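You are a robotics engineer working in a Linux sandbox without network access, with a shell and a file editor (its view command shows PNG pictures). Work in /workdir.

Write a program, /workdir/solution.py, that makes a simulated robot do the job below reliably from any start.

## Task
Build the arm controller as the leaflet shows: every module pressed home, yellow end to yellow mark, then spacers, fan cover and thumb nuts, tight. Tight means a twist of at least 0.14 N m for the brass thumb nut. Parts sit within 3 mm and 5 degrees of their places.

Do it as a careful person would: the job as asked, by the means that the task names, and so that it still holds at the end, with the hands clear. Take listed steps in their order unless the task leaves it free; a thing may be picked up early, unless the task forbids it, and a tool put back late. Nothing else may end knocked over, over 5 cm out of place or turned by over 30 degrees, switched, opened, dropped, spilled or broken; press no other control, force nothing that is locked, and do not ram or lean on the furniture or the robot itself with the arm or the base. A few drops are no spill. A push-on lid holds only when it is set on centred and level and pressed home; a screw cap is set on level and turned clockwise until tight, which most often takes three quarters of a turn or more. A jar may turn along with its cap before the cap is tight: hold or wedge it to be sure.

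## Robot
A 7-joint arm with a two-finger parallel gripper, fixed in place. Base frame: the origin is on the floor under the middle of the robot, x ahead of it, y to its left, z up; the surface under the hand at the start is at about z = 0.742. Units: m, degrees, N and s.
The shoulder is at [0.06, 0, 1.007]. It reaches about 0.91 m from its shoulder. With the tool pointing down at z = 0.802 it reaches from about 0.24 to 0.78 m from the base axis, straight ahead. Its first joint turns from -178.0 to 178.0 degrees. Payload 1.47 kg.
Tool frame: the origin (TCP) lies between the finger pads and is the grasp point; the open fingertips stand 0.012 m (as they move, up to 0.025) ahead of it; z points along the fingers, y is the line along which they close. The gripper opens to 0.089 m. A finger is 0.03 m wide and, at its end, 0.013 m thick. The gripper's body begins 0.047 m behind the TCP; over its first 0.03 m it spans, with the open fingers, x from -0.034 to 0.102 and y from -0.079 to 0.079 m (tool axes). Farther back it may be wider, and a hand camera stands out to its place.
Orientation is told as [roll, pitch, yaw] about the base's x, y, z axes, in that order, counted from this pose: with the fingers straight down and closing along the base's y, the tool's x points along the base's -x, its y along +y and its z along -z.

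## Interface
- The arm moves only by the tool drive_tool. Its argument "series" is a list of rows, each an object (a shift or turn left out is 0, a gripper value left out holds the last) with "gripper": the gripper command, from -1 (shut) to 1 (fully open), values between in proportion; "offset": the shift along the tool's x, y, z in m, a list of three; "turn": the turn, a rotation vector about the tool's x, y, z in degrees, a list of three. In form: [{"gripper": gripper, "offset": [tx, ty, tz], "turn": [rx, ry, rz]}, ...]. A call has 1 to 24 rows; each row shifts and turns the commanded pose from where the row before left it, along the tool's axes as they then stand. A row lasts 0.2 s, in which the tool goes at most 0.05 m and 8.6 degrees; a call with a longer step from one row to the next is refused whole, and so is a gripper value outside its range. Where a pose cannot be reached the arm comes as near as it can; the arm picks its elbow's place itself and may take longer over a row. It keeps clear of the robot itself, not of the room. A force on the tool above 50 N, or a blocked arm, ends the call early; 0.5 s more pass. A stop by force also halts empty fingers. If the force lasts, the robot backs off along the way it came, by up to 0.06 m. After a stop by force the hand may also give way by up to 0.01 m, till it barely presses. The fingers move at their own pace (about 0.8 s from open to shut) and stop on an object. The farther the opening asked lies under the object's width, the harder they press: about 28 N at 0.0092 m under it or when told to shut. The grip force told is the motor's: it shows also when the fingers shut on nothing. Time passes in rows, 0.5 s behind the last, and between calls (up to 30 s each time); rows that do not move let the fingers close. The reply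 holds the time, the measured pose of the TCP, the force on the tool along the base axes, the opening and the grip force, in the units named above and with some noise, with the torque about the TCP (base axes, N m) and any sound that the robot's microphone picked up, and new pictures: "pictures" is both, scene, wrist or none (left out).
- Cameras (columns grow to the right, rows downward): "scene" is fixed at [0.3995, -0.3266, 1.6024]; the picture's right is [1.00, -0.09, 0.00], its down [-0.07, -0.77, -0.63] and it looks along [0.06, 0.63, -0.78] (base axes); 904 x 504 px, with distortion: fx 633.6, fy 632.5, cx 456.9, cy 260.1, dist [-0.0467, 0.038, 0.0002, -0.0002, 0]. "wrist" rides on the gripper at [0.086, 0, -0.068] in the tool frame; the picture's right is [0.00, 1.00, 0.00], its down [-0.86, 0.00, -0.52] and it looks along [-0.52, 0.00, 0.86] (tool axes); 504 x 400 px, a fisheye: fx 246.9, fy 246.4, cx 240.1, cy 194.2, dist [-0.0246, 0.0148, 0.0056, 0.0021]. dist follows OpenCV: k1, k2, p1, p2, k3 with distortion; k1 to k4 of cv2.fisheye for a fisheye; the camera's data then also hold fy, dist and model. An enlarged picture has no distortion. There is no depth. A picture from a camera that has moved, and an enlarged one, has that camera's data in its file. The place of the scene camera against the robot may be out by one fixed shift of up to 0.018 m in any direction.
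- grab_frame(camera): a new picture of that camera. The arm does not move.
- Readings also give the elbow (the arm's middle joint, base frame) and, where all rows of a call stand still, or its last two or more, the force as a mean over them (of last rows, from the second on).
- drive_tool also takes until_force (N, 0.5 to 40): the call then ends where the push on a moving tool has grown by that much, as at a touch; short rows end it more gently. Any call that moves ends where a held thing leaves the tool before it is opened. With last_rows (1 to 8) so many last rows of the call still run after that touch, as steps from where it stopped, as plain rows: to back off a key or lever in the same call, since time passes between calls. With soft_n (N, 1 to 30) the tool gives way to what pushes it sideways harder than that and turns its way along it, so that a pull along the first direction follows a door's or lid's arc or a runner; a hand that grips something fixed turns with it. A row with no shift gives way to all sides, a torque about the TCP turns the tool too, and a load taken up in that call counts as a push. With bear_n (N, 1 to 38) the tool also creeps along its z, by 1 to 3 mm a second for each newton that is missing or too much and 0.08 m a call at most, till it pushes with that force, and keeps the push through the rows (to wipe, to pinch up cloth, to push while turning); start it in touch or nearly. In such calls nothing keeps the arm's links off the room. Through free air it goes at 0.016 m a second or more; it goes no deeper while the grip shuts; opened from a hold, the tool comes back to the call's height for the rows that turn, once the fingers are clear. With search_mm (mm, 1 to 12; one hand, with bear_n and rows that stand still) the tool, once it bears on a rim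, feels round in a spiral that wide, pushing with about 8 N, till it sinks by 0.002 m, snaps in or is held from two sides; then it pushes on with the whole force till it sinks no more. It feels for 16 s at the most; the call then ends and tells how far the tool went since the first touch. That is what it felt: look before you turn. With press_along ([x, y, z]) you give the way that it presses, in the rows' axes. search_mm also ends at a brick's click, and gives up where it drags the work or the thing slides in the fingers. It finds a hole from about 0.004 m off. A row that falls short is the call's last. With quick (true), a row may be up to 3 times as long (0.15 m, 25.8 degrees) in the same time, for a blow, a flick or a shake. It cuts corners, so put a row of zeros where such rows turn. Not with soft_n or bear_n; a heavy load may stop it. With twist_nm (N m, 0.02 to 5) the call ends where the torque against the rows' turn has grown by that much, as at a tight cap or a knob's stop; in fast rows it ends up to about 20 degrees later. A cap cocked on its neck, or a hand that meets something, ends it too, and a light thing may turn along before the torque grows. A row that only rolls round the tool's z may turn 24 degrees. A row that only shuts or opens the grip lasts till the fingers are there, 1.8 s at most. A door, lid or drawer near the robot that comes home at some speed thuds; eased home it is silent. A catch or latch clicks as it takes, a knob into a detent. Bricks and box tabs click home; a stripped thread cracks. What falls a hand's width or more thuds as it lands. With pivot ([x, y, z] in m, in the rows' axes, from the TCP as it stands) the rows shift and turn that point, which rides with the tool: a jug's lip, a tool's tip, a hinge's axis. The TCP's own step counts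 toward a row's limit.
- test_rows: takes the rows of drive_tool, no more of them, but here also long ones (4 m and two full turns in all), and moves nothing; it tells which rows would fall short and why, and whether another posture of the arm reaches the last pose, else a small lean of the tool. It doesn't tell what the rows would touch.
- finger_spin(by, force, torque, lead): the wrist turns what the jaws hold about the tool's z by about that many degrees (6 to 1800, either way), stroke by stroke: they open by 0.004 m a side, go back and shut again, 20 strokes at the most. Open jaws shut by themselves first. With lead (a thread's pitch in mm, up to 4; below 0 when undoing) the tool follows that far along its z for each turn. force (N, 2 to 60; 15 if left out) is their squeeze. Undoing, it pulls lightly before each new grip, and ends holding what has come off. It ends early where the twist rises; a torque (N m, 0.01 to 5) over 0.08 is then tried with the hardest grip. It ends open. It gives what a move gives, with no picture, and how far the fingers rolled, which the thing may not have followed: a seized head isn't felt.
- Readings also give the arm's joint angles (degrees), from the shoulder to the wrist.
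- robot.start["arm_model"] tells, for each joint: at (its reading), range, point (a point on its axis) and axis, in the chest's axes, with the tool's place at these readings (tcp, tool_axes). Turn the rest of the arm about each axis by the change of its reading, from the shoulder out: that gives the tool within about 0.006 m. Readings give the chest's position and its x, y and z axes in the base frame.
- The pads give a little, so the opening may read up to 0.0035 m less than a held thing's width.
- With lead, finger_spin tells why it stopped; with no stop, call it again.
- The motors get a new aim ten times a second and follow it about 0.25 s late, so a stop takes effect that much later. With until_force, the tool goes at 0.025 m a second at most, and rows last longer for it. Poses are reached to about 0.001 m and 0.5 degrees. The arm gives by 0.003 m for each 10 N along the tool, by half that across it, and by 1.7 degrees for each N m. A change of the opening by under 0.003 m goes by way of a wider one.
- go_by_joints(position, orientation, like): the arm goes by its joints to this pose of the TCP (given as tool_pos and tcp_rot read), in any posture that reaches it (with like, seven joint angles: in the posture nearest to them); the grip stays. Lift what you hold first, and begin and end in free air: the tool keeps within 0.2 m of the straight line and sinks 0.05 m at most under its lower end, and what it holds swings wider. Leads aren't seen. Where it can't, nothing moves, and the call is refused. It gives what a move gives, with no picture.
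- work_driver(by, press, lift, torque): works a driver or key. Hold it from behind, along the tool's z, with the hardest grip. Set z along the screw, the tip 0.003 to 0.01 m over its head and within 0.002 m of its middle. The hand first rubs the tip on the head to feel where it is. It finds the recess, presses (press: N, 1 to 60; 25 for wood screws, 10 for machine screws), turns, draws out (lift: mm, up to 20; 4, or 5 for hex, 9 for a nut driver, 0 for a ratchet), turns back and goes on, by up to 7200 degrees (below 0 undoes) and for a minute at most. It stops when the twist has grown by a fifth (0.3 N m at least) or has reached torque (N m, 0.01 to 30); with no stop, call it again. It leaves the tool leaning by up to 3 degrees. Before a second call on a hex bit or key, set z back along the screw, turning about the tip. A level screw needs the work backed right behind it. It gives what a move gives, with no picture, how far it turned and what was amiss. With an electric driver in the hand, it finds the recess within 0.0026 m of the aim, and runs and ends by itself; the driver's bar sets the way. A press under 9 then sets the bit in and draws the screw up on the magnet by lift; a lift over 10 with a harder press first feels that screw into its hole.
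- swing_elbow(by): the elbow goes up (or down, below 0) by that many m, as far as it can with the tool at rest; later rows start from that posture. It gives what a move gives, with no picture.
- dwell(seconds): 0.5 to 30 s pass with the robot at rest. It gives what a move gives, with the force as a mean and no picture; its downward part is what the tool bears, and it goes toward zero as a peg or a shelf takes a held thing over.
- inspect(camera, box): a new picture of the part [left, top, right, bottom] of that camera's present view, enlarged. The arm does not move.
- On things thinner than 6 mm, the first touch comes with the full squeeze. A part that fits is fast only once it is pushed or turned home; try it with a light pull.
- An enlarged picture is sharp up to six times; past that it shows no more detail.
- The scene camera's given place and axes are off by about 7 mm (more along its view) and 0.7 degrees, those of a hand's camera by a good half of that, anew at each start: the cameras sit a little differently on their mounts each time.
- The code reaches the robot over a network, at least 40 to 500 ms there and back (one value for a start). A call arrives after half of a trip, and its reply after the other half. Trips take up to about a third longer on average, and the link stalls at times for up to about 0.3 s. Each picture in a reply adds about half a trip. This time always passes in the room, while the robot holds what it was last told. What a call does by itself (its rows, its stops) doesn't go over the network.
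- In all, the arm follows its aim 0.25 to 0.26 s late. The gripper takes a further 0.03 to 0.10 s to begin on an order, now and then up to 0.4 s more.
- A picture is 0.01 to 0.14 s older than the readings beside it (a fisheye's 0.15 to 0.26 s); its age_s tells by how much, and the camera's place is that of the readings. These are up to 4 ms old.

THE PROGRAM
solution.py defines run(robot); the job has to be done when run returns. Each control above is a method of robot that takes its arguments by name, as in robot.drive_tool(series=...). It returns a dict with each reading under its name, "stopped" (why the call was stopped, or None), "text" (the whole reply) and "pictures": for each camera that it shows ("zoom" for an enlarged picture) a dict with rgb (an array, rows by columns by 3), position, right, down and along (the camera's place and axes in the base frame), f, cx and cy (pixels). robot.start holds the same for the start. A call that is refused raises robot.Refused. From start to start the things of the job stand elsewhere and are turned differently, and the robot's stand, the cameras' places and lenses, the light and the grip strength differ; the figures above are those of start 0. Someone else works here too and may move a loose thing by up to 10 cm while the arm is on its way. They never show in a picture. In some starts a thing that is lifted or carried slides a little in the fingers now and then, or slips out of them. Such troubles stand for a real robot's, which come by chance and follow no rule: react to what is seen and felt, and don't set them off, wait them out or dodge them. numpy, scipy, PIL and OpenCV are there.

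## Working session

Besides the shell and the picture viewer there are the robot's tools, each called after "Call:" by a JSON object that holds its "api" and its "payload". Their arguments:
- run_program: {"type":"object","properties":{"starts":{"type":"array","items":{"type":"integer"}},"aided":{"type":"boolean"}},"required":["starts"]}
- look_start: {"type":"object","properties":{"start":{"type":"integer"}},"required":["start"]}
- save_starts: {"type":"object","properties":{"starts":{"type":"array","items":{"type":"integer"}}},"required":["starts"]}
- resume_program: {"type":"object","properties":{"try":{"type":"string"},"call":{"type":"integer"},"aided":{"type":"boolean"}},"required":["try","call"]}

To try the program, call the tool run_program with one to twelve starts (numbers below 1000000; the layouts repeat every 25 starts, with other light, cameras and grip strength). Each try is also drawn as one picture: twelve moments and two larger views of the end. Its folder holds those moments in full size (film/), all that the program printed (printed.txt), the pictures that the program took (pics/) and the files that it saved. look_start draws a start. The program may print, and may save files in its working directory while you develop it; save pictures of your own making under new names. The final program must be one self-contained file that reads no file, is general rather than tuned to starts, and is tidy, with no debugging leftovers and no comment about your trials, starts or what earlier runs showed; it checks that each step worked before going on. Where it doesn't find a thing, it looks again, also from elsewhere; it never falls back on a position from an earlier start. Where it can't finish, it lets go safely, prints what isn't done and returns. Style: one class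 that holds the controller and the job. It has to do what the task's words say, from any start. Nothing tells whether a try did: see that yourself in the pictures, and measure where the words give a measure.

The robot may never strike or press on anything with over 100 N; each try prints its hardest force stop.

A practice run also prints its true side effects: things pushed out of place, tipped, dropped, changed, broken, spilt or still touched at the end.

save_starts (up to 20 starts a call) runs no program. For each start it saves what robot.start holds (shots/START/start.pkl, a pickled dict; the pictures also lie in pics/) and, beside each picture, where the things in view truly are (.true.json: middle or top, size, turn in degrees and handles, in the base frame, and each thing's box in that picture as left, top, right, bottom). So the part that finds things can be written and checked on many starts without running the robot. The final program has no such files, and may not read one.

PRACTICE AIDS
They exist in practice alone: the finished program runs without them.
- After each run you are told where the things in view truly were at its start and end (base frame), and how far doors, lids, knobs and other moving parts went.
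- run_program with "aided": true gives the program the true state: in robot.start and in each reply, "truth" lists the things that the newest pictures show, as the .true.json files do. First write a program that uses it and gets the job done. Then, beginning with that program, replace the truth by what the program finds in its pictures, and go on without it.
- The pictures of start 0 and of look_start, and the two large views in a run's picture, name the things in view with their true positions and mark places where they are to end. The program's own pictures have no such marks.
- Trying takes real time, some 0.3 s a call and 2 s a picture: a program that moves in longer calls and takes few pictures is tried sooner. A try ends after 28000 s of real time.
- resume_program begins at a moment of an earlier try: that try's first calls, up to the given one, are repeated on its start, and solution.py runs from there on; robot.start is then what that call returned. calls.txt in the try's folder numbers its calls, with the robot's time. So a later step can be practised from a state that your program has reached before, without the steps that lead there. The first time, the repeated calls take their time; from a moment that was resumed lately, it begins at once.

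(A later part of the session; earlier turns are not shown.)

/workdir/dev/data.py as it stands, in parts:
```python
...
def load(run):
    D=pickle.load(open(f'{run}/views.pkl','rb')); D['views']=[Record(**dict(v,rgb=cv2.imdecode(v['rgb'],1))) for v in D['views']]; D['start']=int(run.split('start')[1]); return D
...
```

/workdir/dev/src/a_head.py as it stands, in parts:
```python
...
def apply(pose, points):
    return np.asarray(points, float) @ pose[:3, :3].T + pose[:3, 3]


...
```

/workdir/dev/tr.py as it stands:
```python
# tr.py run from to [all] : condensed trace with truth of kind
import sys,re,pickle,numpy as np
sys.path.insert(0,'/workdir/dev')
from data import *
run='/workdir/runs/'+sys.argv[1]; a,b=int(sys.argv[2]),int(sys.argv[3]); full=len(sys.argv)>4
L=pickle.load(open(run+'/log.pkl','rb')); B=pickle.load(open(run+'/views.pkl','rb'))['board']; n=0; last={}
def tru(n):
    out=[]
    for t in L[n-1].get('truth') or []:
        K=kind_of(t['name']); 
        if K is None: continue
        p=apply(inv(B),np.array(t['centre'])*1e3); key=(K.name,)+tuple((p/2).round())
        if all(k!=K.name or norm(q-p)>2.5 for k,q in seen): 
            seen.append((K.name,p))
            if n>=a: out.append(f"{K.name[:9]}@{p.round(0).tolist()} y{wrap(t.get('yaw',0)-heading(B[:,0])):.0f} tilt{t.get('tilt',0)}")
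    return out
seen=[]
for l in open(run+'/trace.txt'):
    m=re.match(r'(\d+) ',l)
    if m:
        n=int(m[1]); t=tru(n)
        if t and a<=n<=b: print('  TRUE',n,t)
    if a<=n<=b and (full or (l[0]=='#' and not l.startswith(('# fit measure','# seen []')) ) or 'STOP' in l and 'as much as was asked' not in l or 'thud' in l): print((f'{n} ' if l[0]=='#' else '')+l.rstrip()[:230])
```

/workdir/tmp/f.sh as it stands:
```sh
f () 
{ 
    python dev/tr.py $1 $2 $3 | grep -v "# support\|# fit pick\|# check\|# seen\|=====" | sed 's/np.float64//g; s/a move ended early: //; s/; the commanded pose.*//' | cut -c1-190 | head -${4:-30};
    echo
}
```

Call:
{"api": "run_program", "payload": {"starts": [150,151,152,154,155,156,157,159,161,162], "aided": true}}

```text
start 150: the program ran to its end; ended at 1955 s after 859 calls; force stops 0; side effects: none; picture: runs/019_start150/film.png
truly, at the start (base frame, m): white cover spacer middle [0.571, 0.302, 0.758], turned 101.0 degrees; white cover spacer middle [0.387, 0.527, 0.758], turned 164.0 degrees; white cover spacer middle [0.619, 0.315, 0.758], turned -155.0 degrees; white cover spacer middle [0.431, 0.666, 0.758], turned -51.0 degrees; clear fan cover middle [0.286, 0.375, 0.753], turned 44.0 degrees; red driver module middle [0.661, 0.272, 0.753], turned 0.0 degrees; purple driver module middle [0.594, 0.148, 0.753], turned -98.0 degrees; purple driver module middle [0.615, 0.046, 0.753], turned -176.0 degrees; red driver module middle [0.797, 0.217, 0.753], turned 71.0 degrees; blue processor stick middle [0.368, 0.201, 0.749], turned -57.0 degrees; black radio module middle [0.689, 0.01, 0.749], turned 8.0 degrees; teal power module middle [0.718, 0.186, 0.752], turned -141.0 degrees; orange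 relay middle [0.313, 0.263, 0.753], turned -139.0 degrees; orange relay middle [0.672, 0.09, 0.753], turned -127.0 degrees; green terminal plug middle [0.479, 0.407, 0.752], turned 36.0 degrees; green terminal plug middle [0.484, 0.054, 0.752], turned -63.0 degrees
truly, at the end (base frame, m): white cover spacer middle [0.458, 0.357, 0.769], turned 137.0 degrees; white cover spacer middle [0.501, 0.15, 0.769], turned 60.0 degrees; white cover spacer middle [0.582, 0.232, 0.769], turned 163.0 degrees; white cover spacer middle [0.376, 0.275, 0.769], turned 154.0 degrees; clear fan cover middle [0.479, 0.254, 0.796], turned -45.0 degrees; red driver module middle [0.469, 0.315, 0.767], turned -45.0 degrees; purple driver module middle [0.493, 0.291, 0.766], turned -45.0 degrees; purple driver module middle [0.517, 0.267, 0.767], turned -45.0 degrees; red driver module middle [0.541, 0.242, 0.767], turned -45.0 degrees; blue processor stick middle [0.44, 0.288, 0.763], turned -45.0 degrees; black radio module middle [0.479, 0.249, 0.763], turned -45.0 degrees; teal power module middle [0.516, 0.212, 0.765], turned -45.0 degrees; orange relay middle [0.462, 0.21, 0.766], turned 135.0 degrees; orange relay middle [0.486, 0.186, 0.766], turned -45.0 degrees; green terminal plug middle [0.412, 0.26, 0.765], turned -45.0 degrees; green terminal plug middle [0.436, 0.236, 0.765], turned -45.0 degrees
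The controller is built.
done 20 t 1954.9 cpu 205

start 151: the program ran to its end; ended at 1637 s after 856 calls; force stops 0; side effects: none; picture: runs/019_start151/film.png
truly, at the start (base frame, m): white cover spacer middle [0.366, 0.202, 0.758], turned -129.0 degrees; white cover spacer middle [0.311, 0.595, 0.758], turned -64.0 degrees; white cover spacer middle [0.266, 0.281, 0.758], turned 71.0 degrees; white cover spacer middle [0.224, 0.54, 0.758], turned -11.0 degrees; clear fan cover middle [0.271, 0.426, 0.753], turned 45.0 degrees; red driver module middle [0.334, 0.22, 0.753], turned -54.0 degrees; purple driver module middle [0.73, 0.145, 0.753], turned 133.0 degrees; purple driver module middle [0.663, 0.08, 0.753], turned -160.0 degrees; red driver module middle [0.473, 0.099, 0.753], turned 104.0 degrees; blue processor stick middle [0.699, 0.22, 0.749], turned -65.0 degrees; black radio module middle [0.627, 0.175, 0.749], turned 19.0 degrees; teal power module middle [0.562, 0.205, 0.752], turned 127.0 degrees; orange relay middle [0.525, 0.021, 0.753], turned 42.0 degrees; orange relay middle [0.608, 0.304, 0.753], turned 22.0 degrees; green terminal plug middle [0.839, 0.291, 0.752], turned -52.0 degrees; green terminal plug middle [0.605, 0.232, 0.752], turned 177.0 degrees
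truly, at the end (base frame, m): white cover spacer middle [0.366, 0.202, 0.758], turned -129.0 degrees; white cover spacer middle [0.311, 0.595, 0.758], turned -64.0 degrees; white cover spacer middle [0.266, 0.281, 0.758], turned 71.0 degrees; white cover spacer middle [0.224, 0.54, 0.758], turned -11.0 degrees; clear fan cover middle [0.271, 0.426, 0.753], turned 45.0 degrees; red driver module middle [0.433, 0.35, 0.767], turned -45.0 degrees; purple driver module middle [0.482, 0.302, 0.767], turned -45.0 degrees; purple driver module middle [0.457, 0.326, 0.767], turned -45.0 degrees; red driver module middle [0.506, 0.278, 0.767], turned -45.0 degrees; blue processor stick middle [0.405, 0.323, 0.763], turned -45.0 degrees; black radio module middle [0.444, 0.284, 0.763], turned -45.0 degrees; teal power module middle [0.481, 0.247, 0.765], turned -45.0 degrees; orange relay middle [0.451, 0.221, 0.766], turned 135.0 degrees; orange relay middle [0.426, 0.245, 0.766], turned -45.0 degrees; green terminal plug middle [0.838, 0.292, 0.753], turned -47.0 degrees; green terminal plug middle [0.377, 0.295, 0.765], turned 135.0 degrees
Trying again: the blue processor is not where it was.
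Trying again: the green plug did not come up in the fingers as it should.
Trying again: the green plug did not come up in the fingers as it should.
Trying again: the green plug did not come up in the fingers as it should.
Trying again: the green plug did not come up in the fingers as it should.
Trying again: the green plug did not come up in the fingers as it should.
Trying again: the green plug did not come up in the fingers as it should.
Trying again: the green plug did not come up in the fingers as it should.
Trying again: the green plug did not come up in the fingers as it should.
Trying again: the green plug did not come up in the fingers as it should.
Trying again: the green plug did not come up in the fingers as it should.
Trying again: the green plug did not come up in the fingers as it should.
Trying again: the green plug did not come up in the fingers as it should.
Giving up: the green plug could not be fitted.
Not fitted: green plug, spacer, spacer, spacer, spacer, fan cover, thumb nut, thumb nut, thumb nut, thumb nut
done 10 t 1636.9 cpu 464

start 152: the program ran to its end; ended at 2404 s after 953 calls; force stops 0; side effects: none; picture: runs/019_start152/film.png
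truly, at the start (base frame, m): white cover spacer middle [0.538, -0.027, 0.758], turned 38.0 degrees; white cover spacer middle [0.383, 0.064, 0.758], turned 22.0 degrees; white cover spacer middle [0.328, -0.087, 0.758], turned 117.0 degrees; white cover spacer middle [0.519, 0.231, 0.758], turned -180.0 degrees; clear fan cover middle [0.374, 0.167, 0.753], turned 4.0 degrees; red driver module middle [0.396, -0.275, 0.753], turned -107.0 degrees; purple driver module middle [0.608, -0.304, 0.753], turned -164.0 degrees; purple driver module middle [0.546, -0.26, 0.753], turned 70.0 degrees; red driver module middle [0.387, -0.358, 0.753], turned -111.0 degrees; blue processor stick middle [0.5, -0.359, 0.749], turned 23.0 degrees; black radio module middle [0.315, -0.201, 0.749], turned 88.0 degrees; teal power module middle [0.268, -0.123, 0.752], turned 146.0 degrees; orange relay middle [0.427, -0.228, 0.753], turned 27.0 degrees; orange relay middle [0.304, -0.278, 0.753], turned 38.0 degrees; green terminal plug middle [0.276, -0.37, 0.752], turned 141.0 degrees; green terminal plug middle [0.31, 0.011, 0.752], turned 95.0 degrees
truly, at the end (base frame, m): white cover spacer middle [0.475, -0.148, 0.769], turned -8.0 degrees; white cover spacer middle [0.359, -0.149, 0.769], turned 12.0 degrees; white cover spacer middle [0.476, 0.027, 0.769], turned 147.0 degrees; white cover spacer middle [0.359, 0.028, 0.769], turned 66.0 degrees; clear fan cover middle [0.418, -0.061, 0.796], turned -90.0 degrees; red driver module middle [0.454, -0.009, 0.767], turned -90.0 degrees; purple driver module middle [0.454, -0.077, 0.767], turned -90.0 degrees; purple driver module middle [0.454, -0.043, 0.766], turned -90.0 degrees; red driver module middle [0.454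, -0.111, 0.767], turned -90.0 degrees; blue processor stick middle [0.415, -0.008, 0.763], turned -90.0 degrees; black radio module middle [0.415, -0.063, 0.763], turned -90.0 degrees; teal power module middle [0.415, -0.115, 0.765], turned -90.0 degrees; orange relay middle [0.375, -0.078, 0.766], turned 90.0 degrees; orange relay middle [0.375, -0.112, 0.766], turned 90.0 degrees; green terminal plug middle [0.375, -0.042, 0.765], turned -90.0 degrees; green terminal plug middle [0.375, -0.008, 0.765], turned 90.0 degrees
Trying again: a move ended early: stopped in row 3: the held thing left the tool; the commanded pose is now the measured one.
Trying again: the thumb nut has slipped.
The controller is built.
done 20 t 2404.3 cpu 306

start 154: the program ran to its end; ended at 1869 s after 1238 calls; force stops 0; side effects: none; picture: runs/019_start154/film.png
truly, at the start (base frame, m): white cover spacer middle [0.404, 0.595, 0.758], turned 112.0 degrees; white cover spacer middle [0.484, 0.392, 0.758], turned 100.0 degrees; white cover spacer middle [0.377, 0.192, 0.758], turned 42.0 degrees; clear fan cover middle [0.234, 0.454, 0.753], turned 40.0 degrees; red driver module middle [0.747, 0.228, 0.753], turned -174.0 degrees; purple driver module middle [0.514, 0.031, 0.753], turned 173.0 degrees; purple driver module middle [0.616, 0.143, 0.753], turned -14.0 degrees; red driver module middle [0.563, 0.358, 0.753], turned -116.0 degrees; blue processor stick middle [0.501, 0.128, 0.749], turned -130.0 degrees; black radio module middle [0.468, 0.077, 0.749], turned -142.0 degrees; teal power module middle [0.816, 0.273, 0.752], turned -23.0 degrees; orange relay middle [0.578, 0.318, 0.753], turned 64.0 degrees; orange relay middle [0.457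, 0.133, 0.753], turned -139.0 degrees; green terminal plug middle [0.32, 0.246, 0.752], turned -159.0 degrees; green terminal plug middle [0.628, 0.086, 0.752], turned -100.0 degrees; brass thumb nut middle [0.38, 0.567, 0.748], turned 45.0 degrees
truly, at the end (base frame, m): white cover spacer middle [0.466, 0.185, 0.769], turned 28.0 degrees; white cover spacer middle [0.423, 0.391, 0.769], turned 115.0 degrees; white cover spacer middle [0.548, 0.268, 0.769], turned 78.0 degrees; clear fan cover middle [0.234, 0.454, 0.753], turned 40.0 degrees; red driver module middle [0.506, 0.278, 0.767], turned -45.0 degrees; purple driver module middle [0.482, 0.302, 0.767], turned -45.0 degrees; purple driver module middle [0.458, 0.326, 0.767], turned -45.0 degrees; red driver module middle [0.433, 0.35, 0.767], turned -45.0 degrees; blue processor stick middle [0.405, 0.323, 0.763], turned -45.0 degrees; black radio module middle [0.444, 0.285, 0.763], turned -45.0 degrees; teal power module middle [0.481, 0.247, 0.765], turned -45.0 degrees; orange relay middle [0.426, 0.246, 0.766], turned 135.0 degrees; orange relay middle [0.451, 0.221, 0.766], turned -45.0 degrees; green terminal plug middle [0.377, 0.295, 0.765], turned 136.0 degrees; green terminal plug middle [0.401, 0.271, 0.765], turned -44.0 degrees; brass thumb nut middle [0.38, 0.567, 0.748], turned 45.0 degrees
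Trying again: the spacer is not where it was.
Giving up: no spacer was found.
Not fitted: spacer, fan cover, thumb nut, thumb nut, thumb nut, thumb nut
done 14 t 1869.4 cpu 251

start 155: the program ran to its end; ended at 1946 s after 896 calls; force stops 0; side effects: none; picture: runs/019_start155/film.png
truly, at the start (base frame, m): white cover spacer middle [0.468, 0.363, 0.758], turned -162.0 degrees; white cover spacer middle [0.339, 0.504, 0.758], turned -15.0 degrees; white cover spacer middle [0.392, 0.622, 0.758], turned -94.0 degrees; white cover spacer middle [0.521, 0.106, 0.758], turned 104.0 degrees; clear fan cover middle [0.223, 0.412, 0.753], turned 60.0 degrees; red driver module middle [0.707, 0.182, 0.753], turned -39.0 degrees; purple driver module middle [0.522, 0.285, 0.753], turned 176.0 degrees; purple driver module middle [0.638, 0.15, 0.753], turned 100.0 degrees; red driver module middle [0.646, 0.236, 0.753], turned 108.0 degrees; blue processor stick middle [0.582, 0.112, 0.749], turned 135.0 degrees; black radio module middle [0.494, 0.163, 0.749], turned -129.0 degrees; teal power module middle [0.363, 0.168, 0.752], turned -81.0 degrees; orange relay middle [0.552, 0.077, 0.753], turned 10.0 degrees; orange relay middle [0.52, 0.032, 0.753], turned -57.0 degrees; green terminal plug middle [0.477, 0.015, 0.752], turned 133.0 degrees; green terminal plug middle [0.249, 0.225, 0.752], turned 19.0 degrees
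truly, at the end (base frame, m): white cover spacer middle [0.388, 0.357, 0.769], turned 152.0 degrees; white cover spacer middle [0.43, 0.15, 0.769], turned -123.0 degrees; white cover spacer middle [0.306, 0.274, 0.769], turned 166.0 degrees; white cover spacer middle [0.512, 0.232, 0.769], turned 98.0 degrees; clear fan cover middle [0.409, 0.254, 0.796], turned -45.0 degrees; red driver module middle [0.47, 0.242, 0.767], turned -45.0 degrees; purple driver module middle [0.422, 0.291, 0.767], turned -45.0 degrees; purple driver module middle [0.446, 0.267, 0.767], turned -45.0 degrees; red driver module middle [0.398, 0.315, 0.767], turned -45.0 degrees; blue processor stick middle [0.37, 0.288, 0.763], turned -45.0 degrees; black radio module middle [0.408, 0.249, 0.763], turned -45.0 degrees; teal power module middle [0.446, 0.212, 0.765], turned -45.0 degrees; orange relay middle [0.391, 0.21, 0.766], turned -45.0 degrees; orange relay middle [0.415, 0.186, 0.766], turned -45.0 degrees; green terminal plug middle [0.365, 0.236, 0.765], turned 135.0 degrees; green terminal plug middle [0.341, 0.26, 0.765], turned -45.0 degrees
Trying again: the teal power module did not come up in the fingers as it should.
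The controller is built.
done 20 t 1946.1 cpu 272

start 156: the program ran to its end; ended at 2063 s after 870 calls; force stops 0; side effects: none; picture: runs/019_start156/film.png
truly, at the start (base frame, m): white cover spacer middle [0.253, 0.655, 0.758], turned 104.0 degrees; white cover spacer middle [0.228, 0.465, 0.758], turned -65.0 degrees; white cover spacer middle [0.425, 0.401, 0.758], turned 154.0 degrees; white cover spacer middle [0.248, 0.747, 0.758], turned -135.0 degrees; clear fan cover middle [0.096, 0.521, 0.753], turned -128.0 degrees; red driver module middle [0.49, 0.115, 0.753], turned -101.0 degrees; purple driver module middle [0.469, 0.205, 0.753], turned -34.0 degrees; red driver module middle [0.469, 0.387, 0.753], turned 16.0 degrees; blue processor stick middle [0.344, 0.443, 0.749], turned 120.0 degrees; black radio module middle [0.435, 0.171, 0.749], turned -101.0 degrees; teal power module middle [0.275, 0.227, 0.752], turned 98.0 degrees; orange relay middle [0.54, 0.192, 0.753], turned 73.0 degrees; orange relay middle [0.374, 0.206, 0.753], turned -171.0 degrees; green terminal plug middle [0.172, 0.308, 0.752], turned -179.0 degrees; green terminal plug middle [0.143, 0.353, 0.752], turned 61.0 degrees; brass thumb nut middle [0.226, 0.612, 0.748], turned 53.0 degrees
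truly, at the end (base frame, m): white cover spacer middle [0.324, 0.256, 0.769], turned 78.0 degrees; white cover spacer middle [0.281, 0.463, 0.769], turned -74.0 degrees; white cover spacer middle [0.406, 0.338, 0.769], turned -153.0 degrees; white cover spacer middle [0.2, 0.381, 0.769], turned 110.0 degrees; clear fan cover middle [0.302, 0.359, 0.796], turned 135.0 degrees; red driver module middle [0.364, 0.349, 0.767], turned -45.0 degrees; purple driver module middle [0.316, 0.397, 0.767], turned -45.0 degrees; purple driver module middle [0.34, 0.373, 0.767], turned -45.0 degrees; red driver module middle [0.292, 0.421, 0.767], turned -45.0 degrees; blue processor stick middle [0.264, 0.394, 0.763], turned -45.0 degrees; black radio module middle [0.303, 0.355, 0.763], turned -45.0 degrees; teal power module middle [0.339, 0.318, 0.765], turned -46.0 degrees; orange relay middle [0.309, 0.292, 0.766], turned 135.0 degrees; orange relay middle [0.285, 0.316, 0.766], turned 135.0 degrees; green terminal plug middle [0.235, 0.366, 0.765], turned 135.0 degrees; green terminal plug middle [0.259, 0.342, 0.765], turned -45.0 degrees
Trying again: the purple driver did not come up in the fingers as it should.
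The controller is built.
done 20 t 2063.0 cpu 239

start 157: the program ran to its end; ended at 2575 s after 1132 calls; force stops 0; side effects: none; picture: runs/019_start157/film.png
truly, at the start (base frame, m): white cover spacer middle [0.415, 0.646, 0.758], turned -135.0 degrees; white cover spacer middle [0.489, 0.487, 0.758], turned -71.0 degrees; white cover spacer middle [0.439, 0.625, 0.758], turned -71.0 degrees; white cover spacer middle [0.367, 0.672, 0.758], turned 62.0 degrees; clear fan cover middle [0.281, 0.492, 0.753], turned -151.0 degrees; red driver module middle [0.417, 0.263, 0.753], turned -52.0 degrees; purple driver module middle [0.61, 0.105, 0.753], turned -100.0 degrees; purple driver module middle [0.584, 0.154, 0.753], turned -19.0 degrees; red driver module middle [0.57, 0.064, 0.753], turned -93.0 degrees; blue processor stick middle [0.593, 0.214, 0.749], turned 158.0 degrees; black radio module middle [0.355, 0.245, 0.749], turned 25.0 degrees; teal power module middle [0.625, 0.248, 0.752], turned 128.0 degrees; orange relay middle [0.773, 0.254, 0.753], turned 133.0 degrees; orange relay middle [0.543, 0.133, 0.753], turned -166.0 degrees; green terminal plug middle [0.525, 0.17, 0.752], turned -51.0 degrees; green terminal plug middle [0.582, 0.382, 0.752], turned 177.0 degrees
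truly, at the end (base frame, m): white cover spacer middle [0.501, 0.221, 0.769], turned 141.0 degrees; white cover spacer middle [0.459, 0.428, 0.769], turned -35.0 degrees; white cover spacer middle [0.583, 0.303, 0.769], turned -157.0 degrees; white cover spacer middle [0.376, 0.346, 0.769], turned 58.0 degrees; clear fan cover middle [0.479, 0.325, 0.796], turned 135.0 degrees; red driver module middle [0.469, 0.385, 0.767], turned -45.0 degrees; purple driver module middle [0.517, 0.338, 0.767], turned -45.0 degrees; purple driver module middle [0.493, 0.361, 0.767], turned -45.0 degrees; red driver module middle [0.541, 0.313, 0.767], turned -46.0 degrees; blue processor stick middle [0.44, 0.359, 0.763], turned -45.0 degrees; black radio module middle [0.48, 0.319, 0.763], turned -45.0 degrees; teal power module middle [0.516, 0.283, 0.765], turned -45.0 degrees; orange relay middle [0.486, 0.257, 0.766], turned 135.0 degrees; orange relay middle [0.462, 0.281, 0.766], turned 135.0 degrees; green terminal plug middle [0.436, 0.306, 0.765], turned -45.0 degrees; green terminal plug middle [0.412, 0.33, 0.768], turned 135.0 degrees
Trying again: the teal power module is not where it was.
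The controller is built.
done 20 t 2575.0 cpu 540

start 159: the program ran to its end; ended at 1974 s after 870 calls; force stops 0; side effects: none; picture: runs/019_start159/film.png
truly, at the start (base frame, m): white cover spacer middle [0.483, 0.502, 0.758], turned 87.0 degrees; white cover spacer middle [0.346, 0.389, 0.758], turned 156.0 degrees; white cover spacer middle [0.494, 0.67, 0.758], turned -136.0 degrees; white cover spacer middle [0.43, 0.499, 0.758], turned 10.0 degrees; clear fan cover middle [0.299, 0.508, 0.753], turned 44.0 degrees; red driver module middle [0.616, 0.355, 0.753], turned -151.0 degrees; purple driver module middle [0.677, 0.302, 0.753], turned -5.0 degrees; purple driver module middle [0.605, 0.216, 0.753], turned 74.0 degrees; red driver module middle [0.517, 0.101, 0.753], turned -61.0 degrees; blue processor stick middle [0.719, 0.156, 0.749], turned 156.0 degrees; black radio module middle [0.555, 0.151, 0.749], turned -66.0 degrees; teal power module middle [0.575, 0.047, 0.752], turned -44.0 degrees; orange relay middle [0.417, 0.432, 0.753], turned 124.0 degrees; orange relay middle [0.364, 0.22, 0.753], turned -116.0 degrees; green terminal plug middle [0.478, 0.203, 0.752], turned 83.0 degrees; green terminal plug middle [0.625, 0.078, 0.752], turned -82.0 degrees
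truly, at the end (base frame, m): white cover spacer middle [0.583, 0.303, 0.769], turned 64.0 degrees; white cover spacer middle [0.459, 0.427, 0.769], turned 149.0 degrees; white cover spacer middle [0.376, 0.345, 0.769], turned 30.0 degrees; white cover spacer middle [0.501, 0.22, 0.769], turned -76.0 degrees; clear fan cover middle [0.48, 0.325, 0.796], turned -45.0 degrees; red driver module middle [0.469, 0.386, 0.766], turned -45.0 degrees; purple driver module middle [0.517, 0.337, 0.767], turned -45.0 degrees; purple driver module middle [0.493, 0.361, 0.767], turned -45.0 degrees; red driver module middle [0.541, 0.314, 0.767], turned -45.0 degrees; blue processor stick middle [0.441, 0.358, 0.763], turned -45.0 degrees; black radio module middle [0.48, 0.32, 0.763], turned -45.0 degrees; teal power module middle [0.516, 0.283, 0.765], turned -46.0 degrees; orange relay middle [0.462, 0.281, 0.766], turned 135.0 degrees; orange relay middle [0.486, 0.257, 0.766], turned -45.0 degrees; green terminal plug middle [0.412, 0.33, 0.765], turned -45.0 degrees; green terminal plug middle [0.436, 0.306, 0.765], turned -45.0 degrees
The controller is built.
done 20 t 1973.7 cpu 302

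start 161: the program ran to its end; ended at 2994 s after 1230 calls; force stops 0; side effects: none; picture: runs/019_start161/film.png
truly, at the start (base frame, m): white cover spacer middle [0.422, 0.53, 0.758], turned -171.0 degrees; white cover spacer middle [0.438, 0.59, 0.758], turned 102.0 degrees; white cover spacer middle [0.16, 0.574, 0.749], turned -135.0 degrees; white cover spacer middle [0.331, 0.647, 0.758], turned -99.0 degrees; clear fan cover middle [0.265, 0.504, 0.753], turned 47.0 degrees; red driver module middle [0.664, 0.208, 0.753], turned 42.0 degrees; purple driver module middle [0.523, 0.159, 0.753], turned 123.0 degrees; purple driver module middle [0.617, 0.117, 0.753], turned 39.0 degrees; red driver module middle [0.612, 0.33, 0.753], turned 43.0 degrees; blue processor stick middle [0.37, 0.281, 0.749], turned -88.0 degrees; black radio module middle [0.551, 0.117, 0.749], turned 117.0 degrees; teal power module middle [0.549, 0.196, 0.752], turned 160.0 degrees; orange relay middle [0.445, 0.198, 0.753], turned -83.0 degrees; orange relay middle [0.587, 0.163, 0.753], turned -84.0 degrees; green terminal plug middle [0.536, 0.422, 0.752], turned -23.0 degrees; green terminal plug middle [0.677, 0.268, 0.752], turned -8.0 degrees
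truly, at the end (base frame, m): white cover spacer middle [0.423, 0.462, 0.769], turned -96.0 degrees; white cover spacer middle [0.547, 0.339, 0.769], turned 33.0 degrees; white cover spacer middle [0.34, 0.381, 0.769], turned 18.0 degrees; white cover spacer middle [0.465, 0.256, 0.769], turned 152.0 degrees; clear fan cover middle [0.444, 0.36, 0.796], turned -45.0 degrees; red driver module middle [0.506, 0.349, 0.767], turned -45.0 degrees; purple driver module middle [0.457, 0.397, 0.767], turned -45.0 degrees; purple driver module middle [0.481, 0.373, 0.766], turned -45.0 degrees; red driver module middle [0.433, 0.421, 0.767], turned -45.0 degrees; blue processor stick middle [0.405, 0.394, 0.763], turned -45.0 degrees; black radio module middle [0.444, 0.355, 0.763], turned -45.0 degrees; teal power module middle [0.481, 0.318, 0.765], turned -45.0 degrees; orange relay middle [0.426, 0.316, 0.766], turned -45.0 degrees; orange relay middle [0.451, 0.292, 0.766], turned -45.0 degrees; green terminal plug middle [0.377, 0.366, 0.765], turned -45.0 degrees; green terminal plug middle [0.401, 0.342, 0.765], turned -45.0 degrees
Trying again: a move ended early: stopped in row 14: the held thing left the tool; the commanded pose is now the measured one.
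Trying again: a move ended early: stopped in row 15: the held thing left the tool; the commanded pose is now the measured one.
Trying again: the thumb nut has slipped.
The controller is built.
done 20 t 2993.6 cpu 653

start 162: the program ran to its end; ended at 2259 s after 931 calls; force stops 0; side effects: none; picture: runs/019_start162/film.png
truly, at the start (base frame, m): white cover spacer middle [0.486, 0.494, 0.758], turned -88.0 degrees; white cover spacer middle [0.432, 0.481, 0.758], turned -162.0 degrees; white cover spacer middle [0.45, 0.534, 0.758], turned 101.0 degrees; white cover spacer middle [0.387, 0.577, 0.758], turned -127.0 degrees; clear fan cover middle [0.259, 0.497, 0.753], turned -129.0 degrees; red driver module middle [0.683, 0.208, 0.753], turned 74.0 degrees; purple driver module middle [0.755, 0.244, 0.753], turned 65.0 degrees; purple driver module middle [0.465, 0.121, 0.753], turned -26.0 degrees; red driver module middle [0.602, 0.031, 0.753], turned -169.0 degrees; blue processor stick middle [0.589, 0.191, 0.749], turned 8.0 degrees; black radio module middle [0.674, 0.148, 0.749], turned 171.0 degrees; teal power module middle [0.585, 0.122, 0.752], turned -48.0 degrees; orange relay middle [0.754, 0.156, 0.753], turned 115.0 degrees; orange relay middle [0.678, 0.319, 0.753], turned -29.0 degrees; green terminal plug middle [0.585, 0.422, 0.752], turned -124.0 degrees; green terminal plug middle [0.863, 0.306, 0.752], turned 150.0 degrees
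truly, at the end (base frame, m): white cover spacer middle [0.583, 0.302, 0.769], turned -114.0 degrees; white cover spacer middle [0.458, 0.427, 0.769], turned -83.0 degrees; white cover spacer middle [0.501, 0.221, 0.769], turned 135.0 degrees; white cover spacer middle [0.377, 0.345, 0.769], turned -51.0 degrees; clear fan cover middle [0.479, 0.324, 0.796], turned 135.0 degrees; red driver module middle [0.469, 0.385, 0.767], turned -45.0 degrees; purple driver module middle [0.517, 0.338, 0.766], turned -45.0 degrees; purple driver module middle [0.493, 0.362, 0.766], turned -45.0 degrees; red driver module middle [0.541, 0.313, 0.767], turned -45.0 degrees; blue processor stick middle [0.44, 0.359, 0.763], turned -45.0 degrees; black radio module middle [0.479, 0.32, 0.763], turned -45.0 degrees; teal power module middle [0.516, 0.283, 0.766], turned -45.0 degrees; orange relay middle [0.486, 0.256, 0.766], turned 135.0 degrees; orange relay middle [0.462, 0.281, 0.766], turned 135.0 degrees; green terminal plug middle [0.412, 0.33, 0.765], turned -45.0 degrees; green terminal plug middle [0.436, 0.306, 0.765], turned 135.0 degrees
The controller is built.
done 20 t 2258.7 cpu 206
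```

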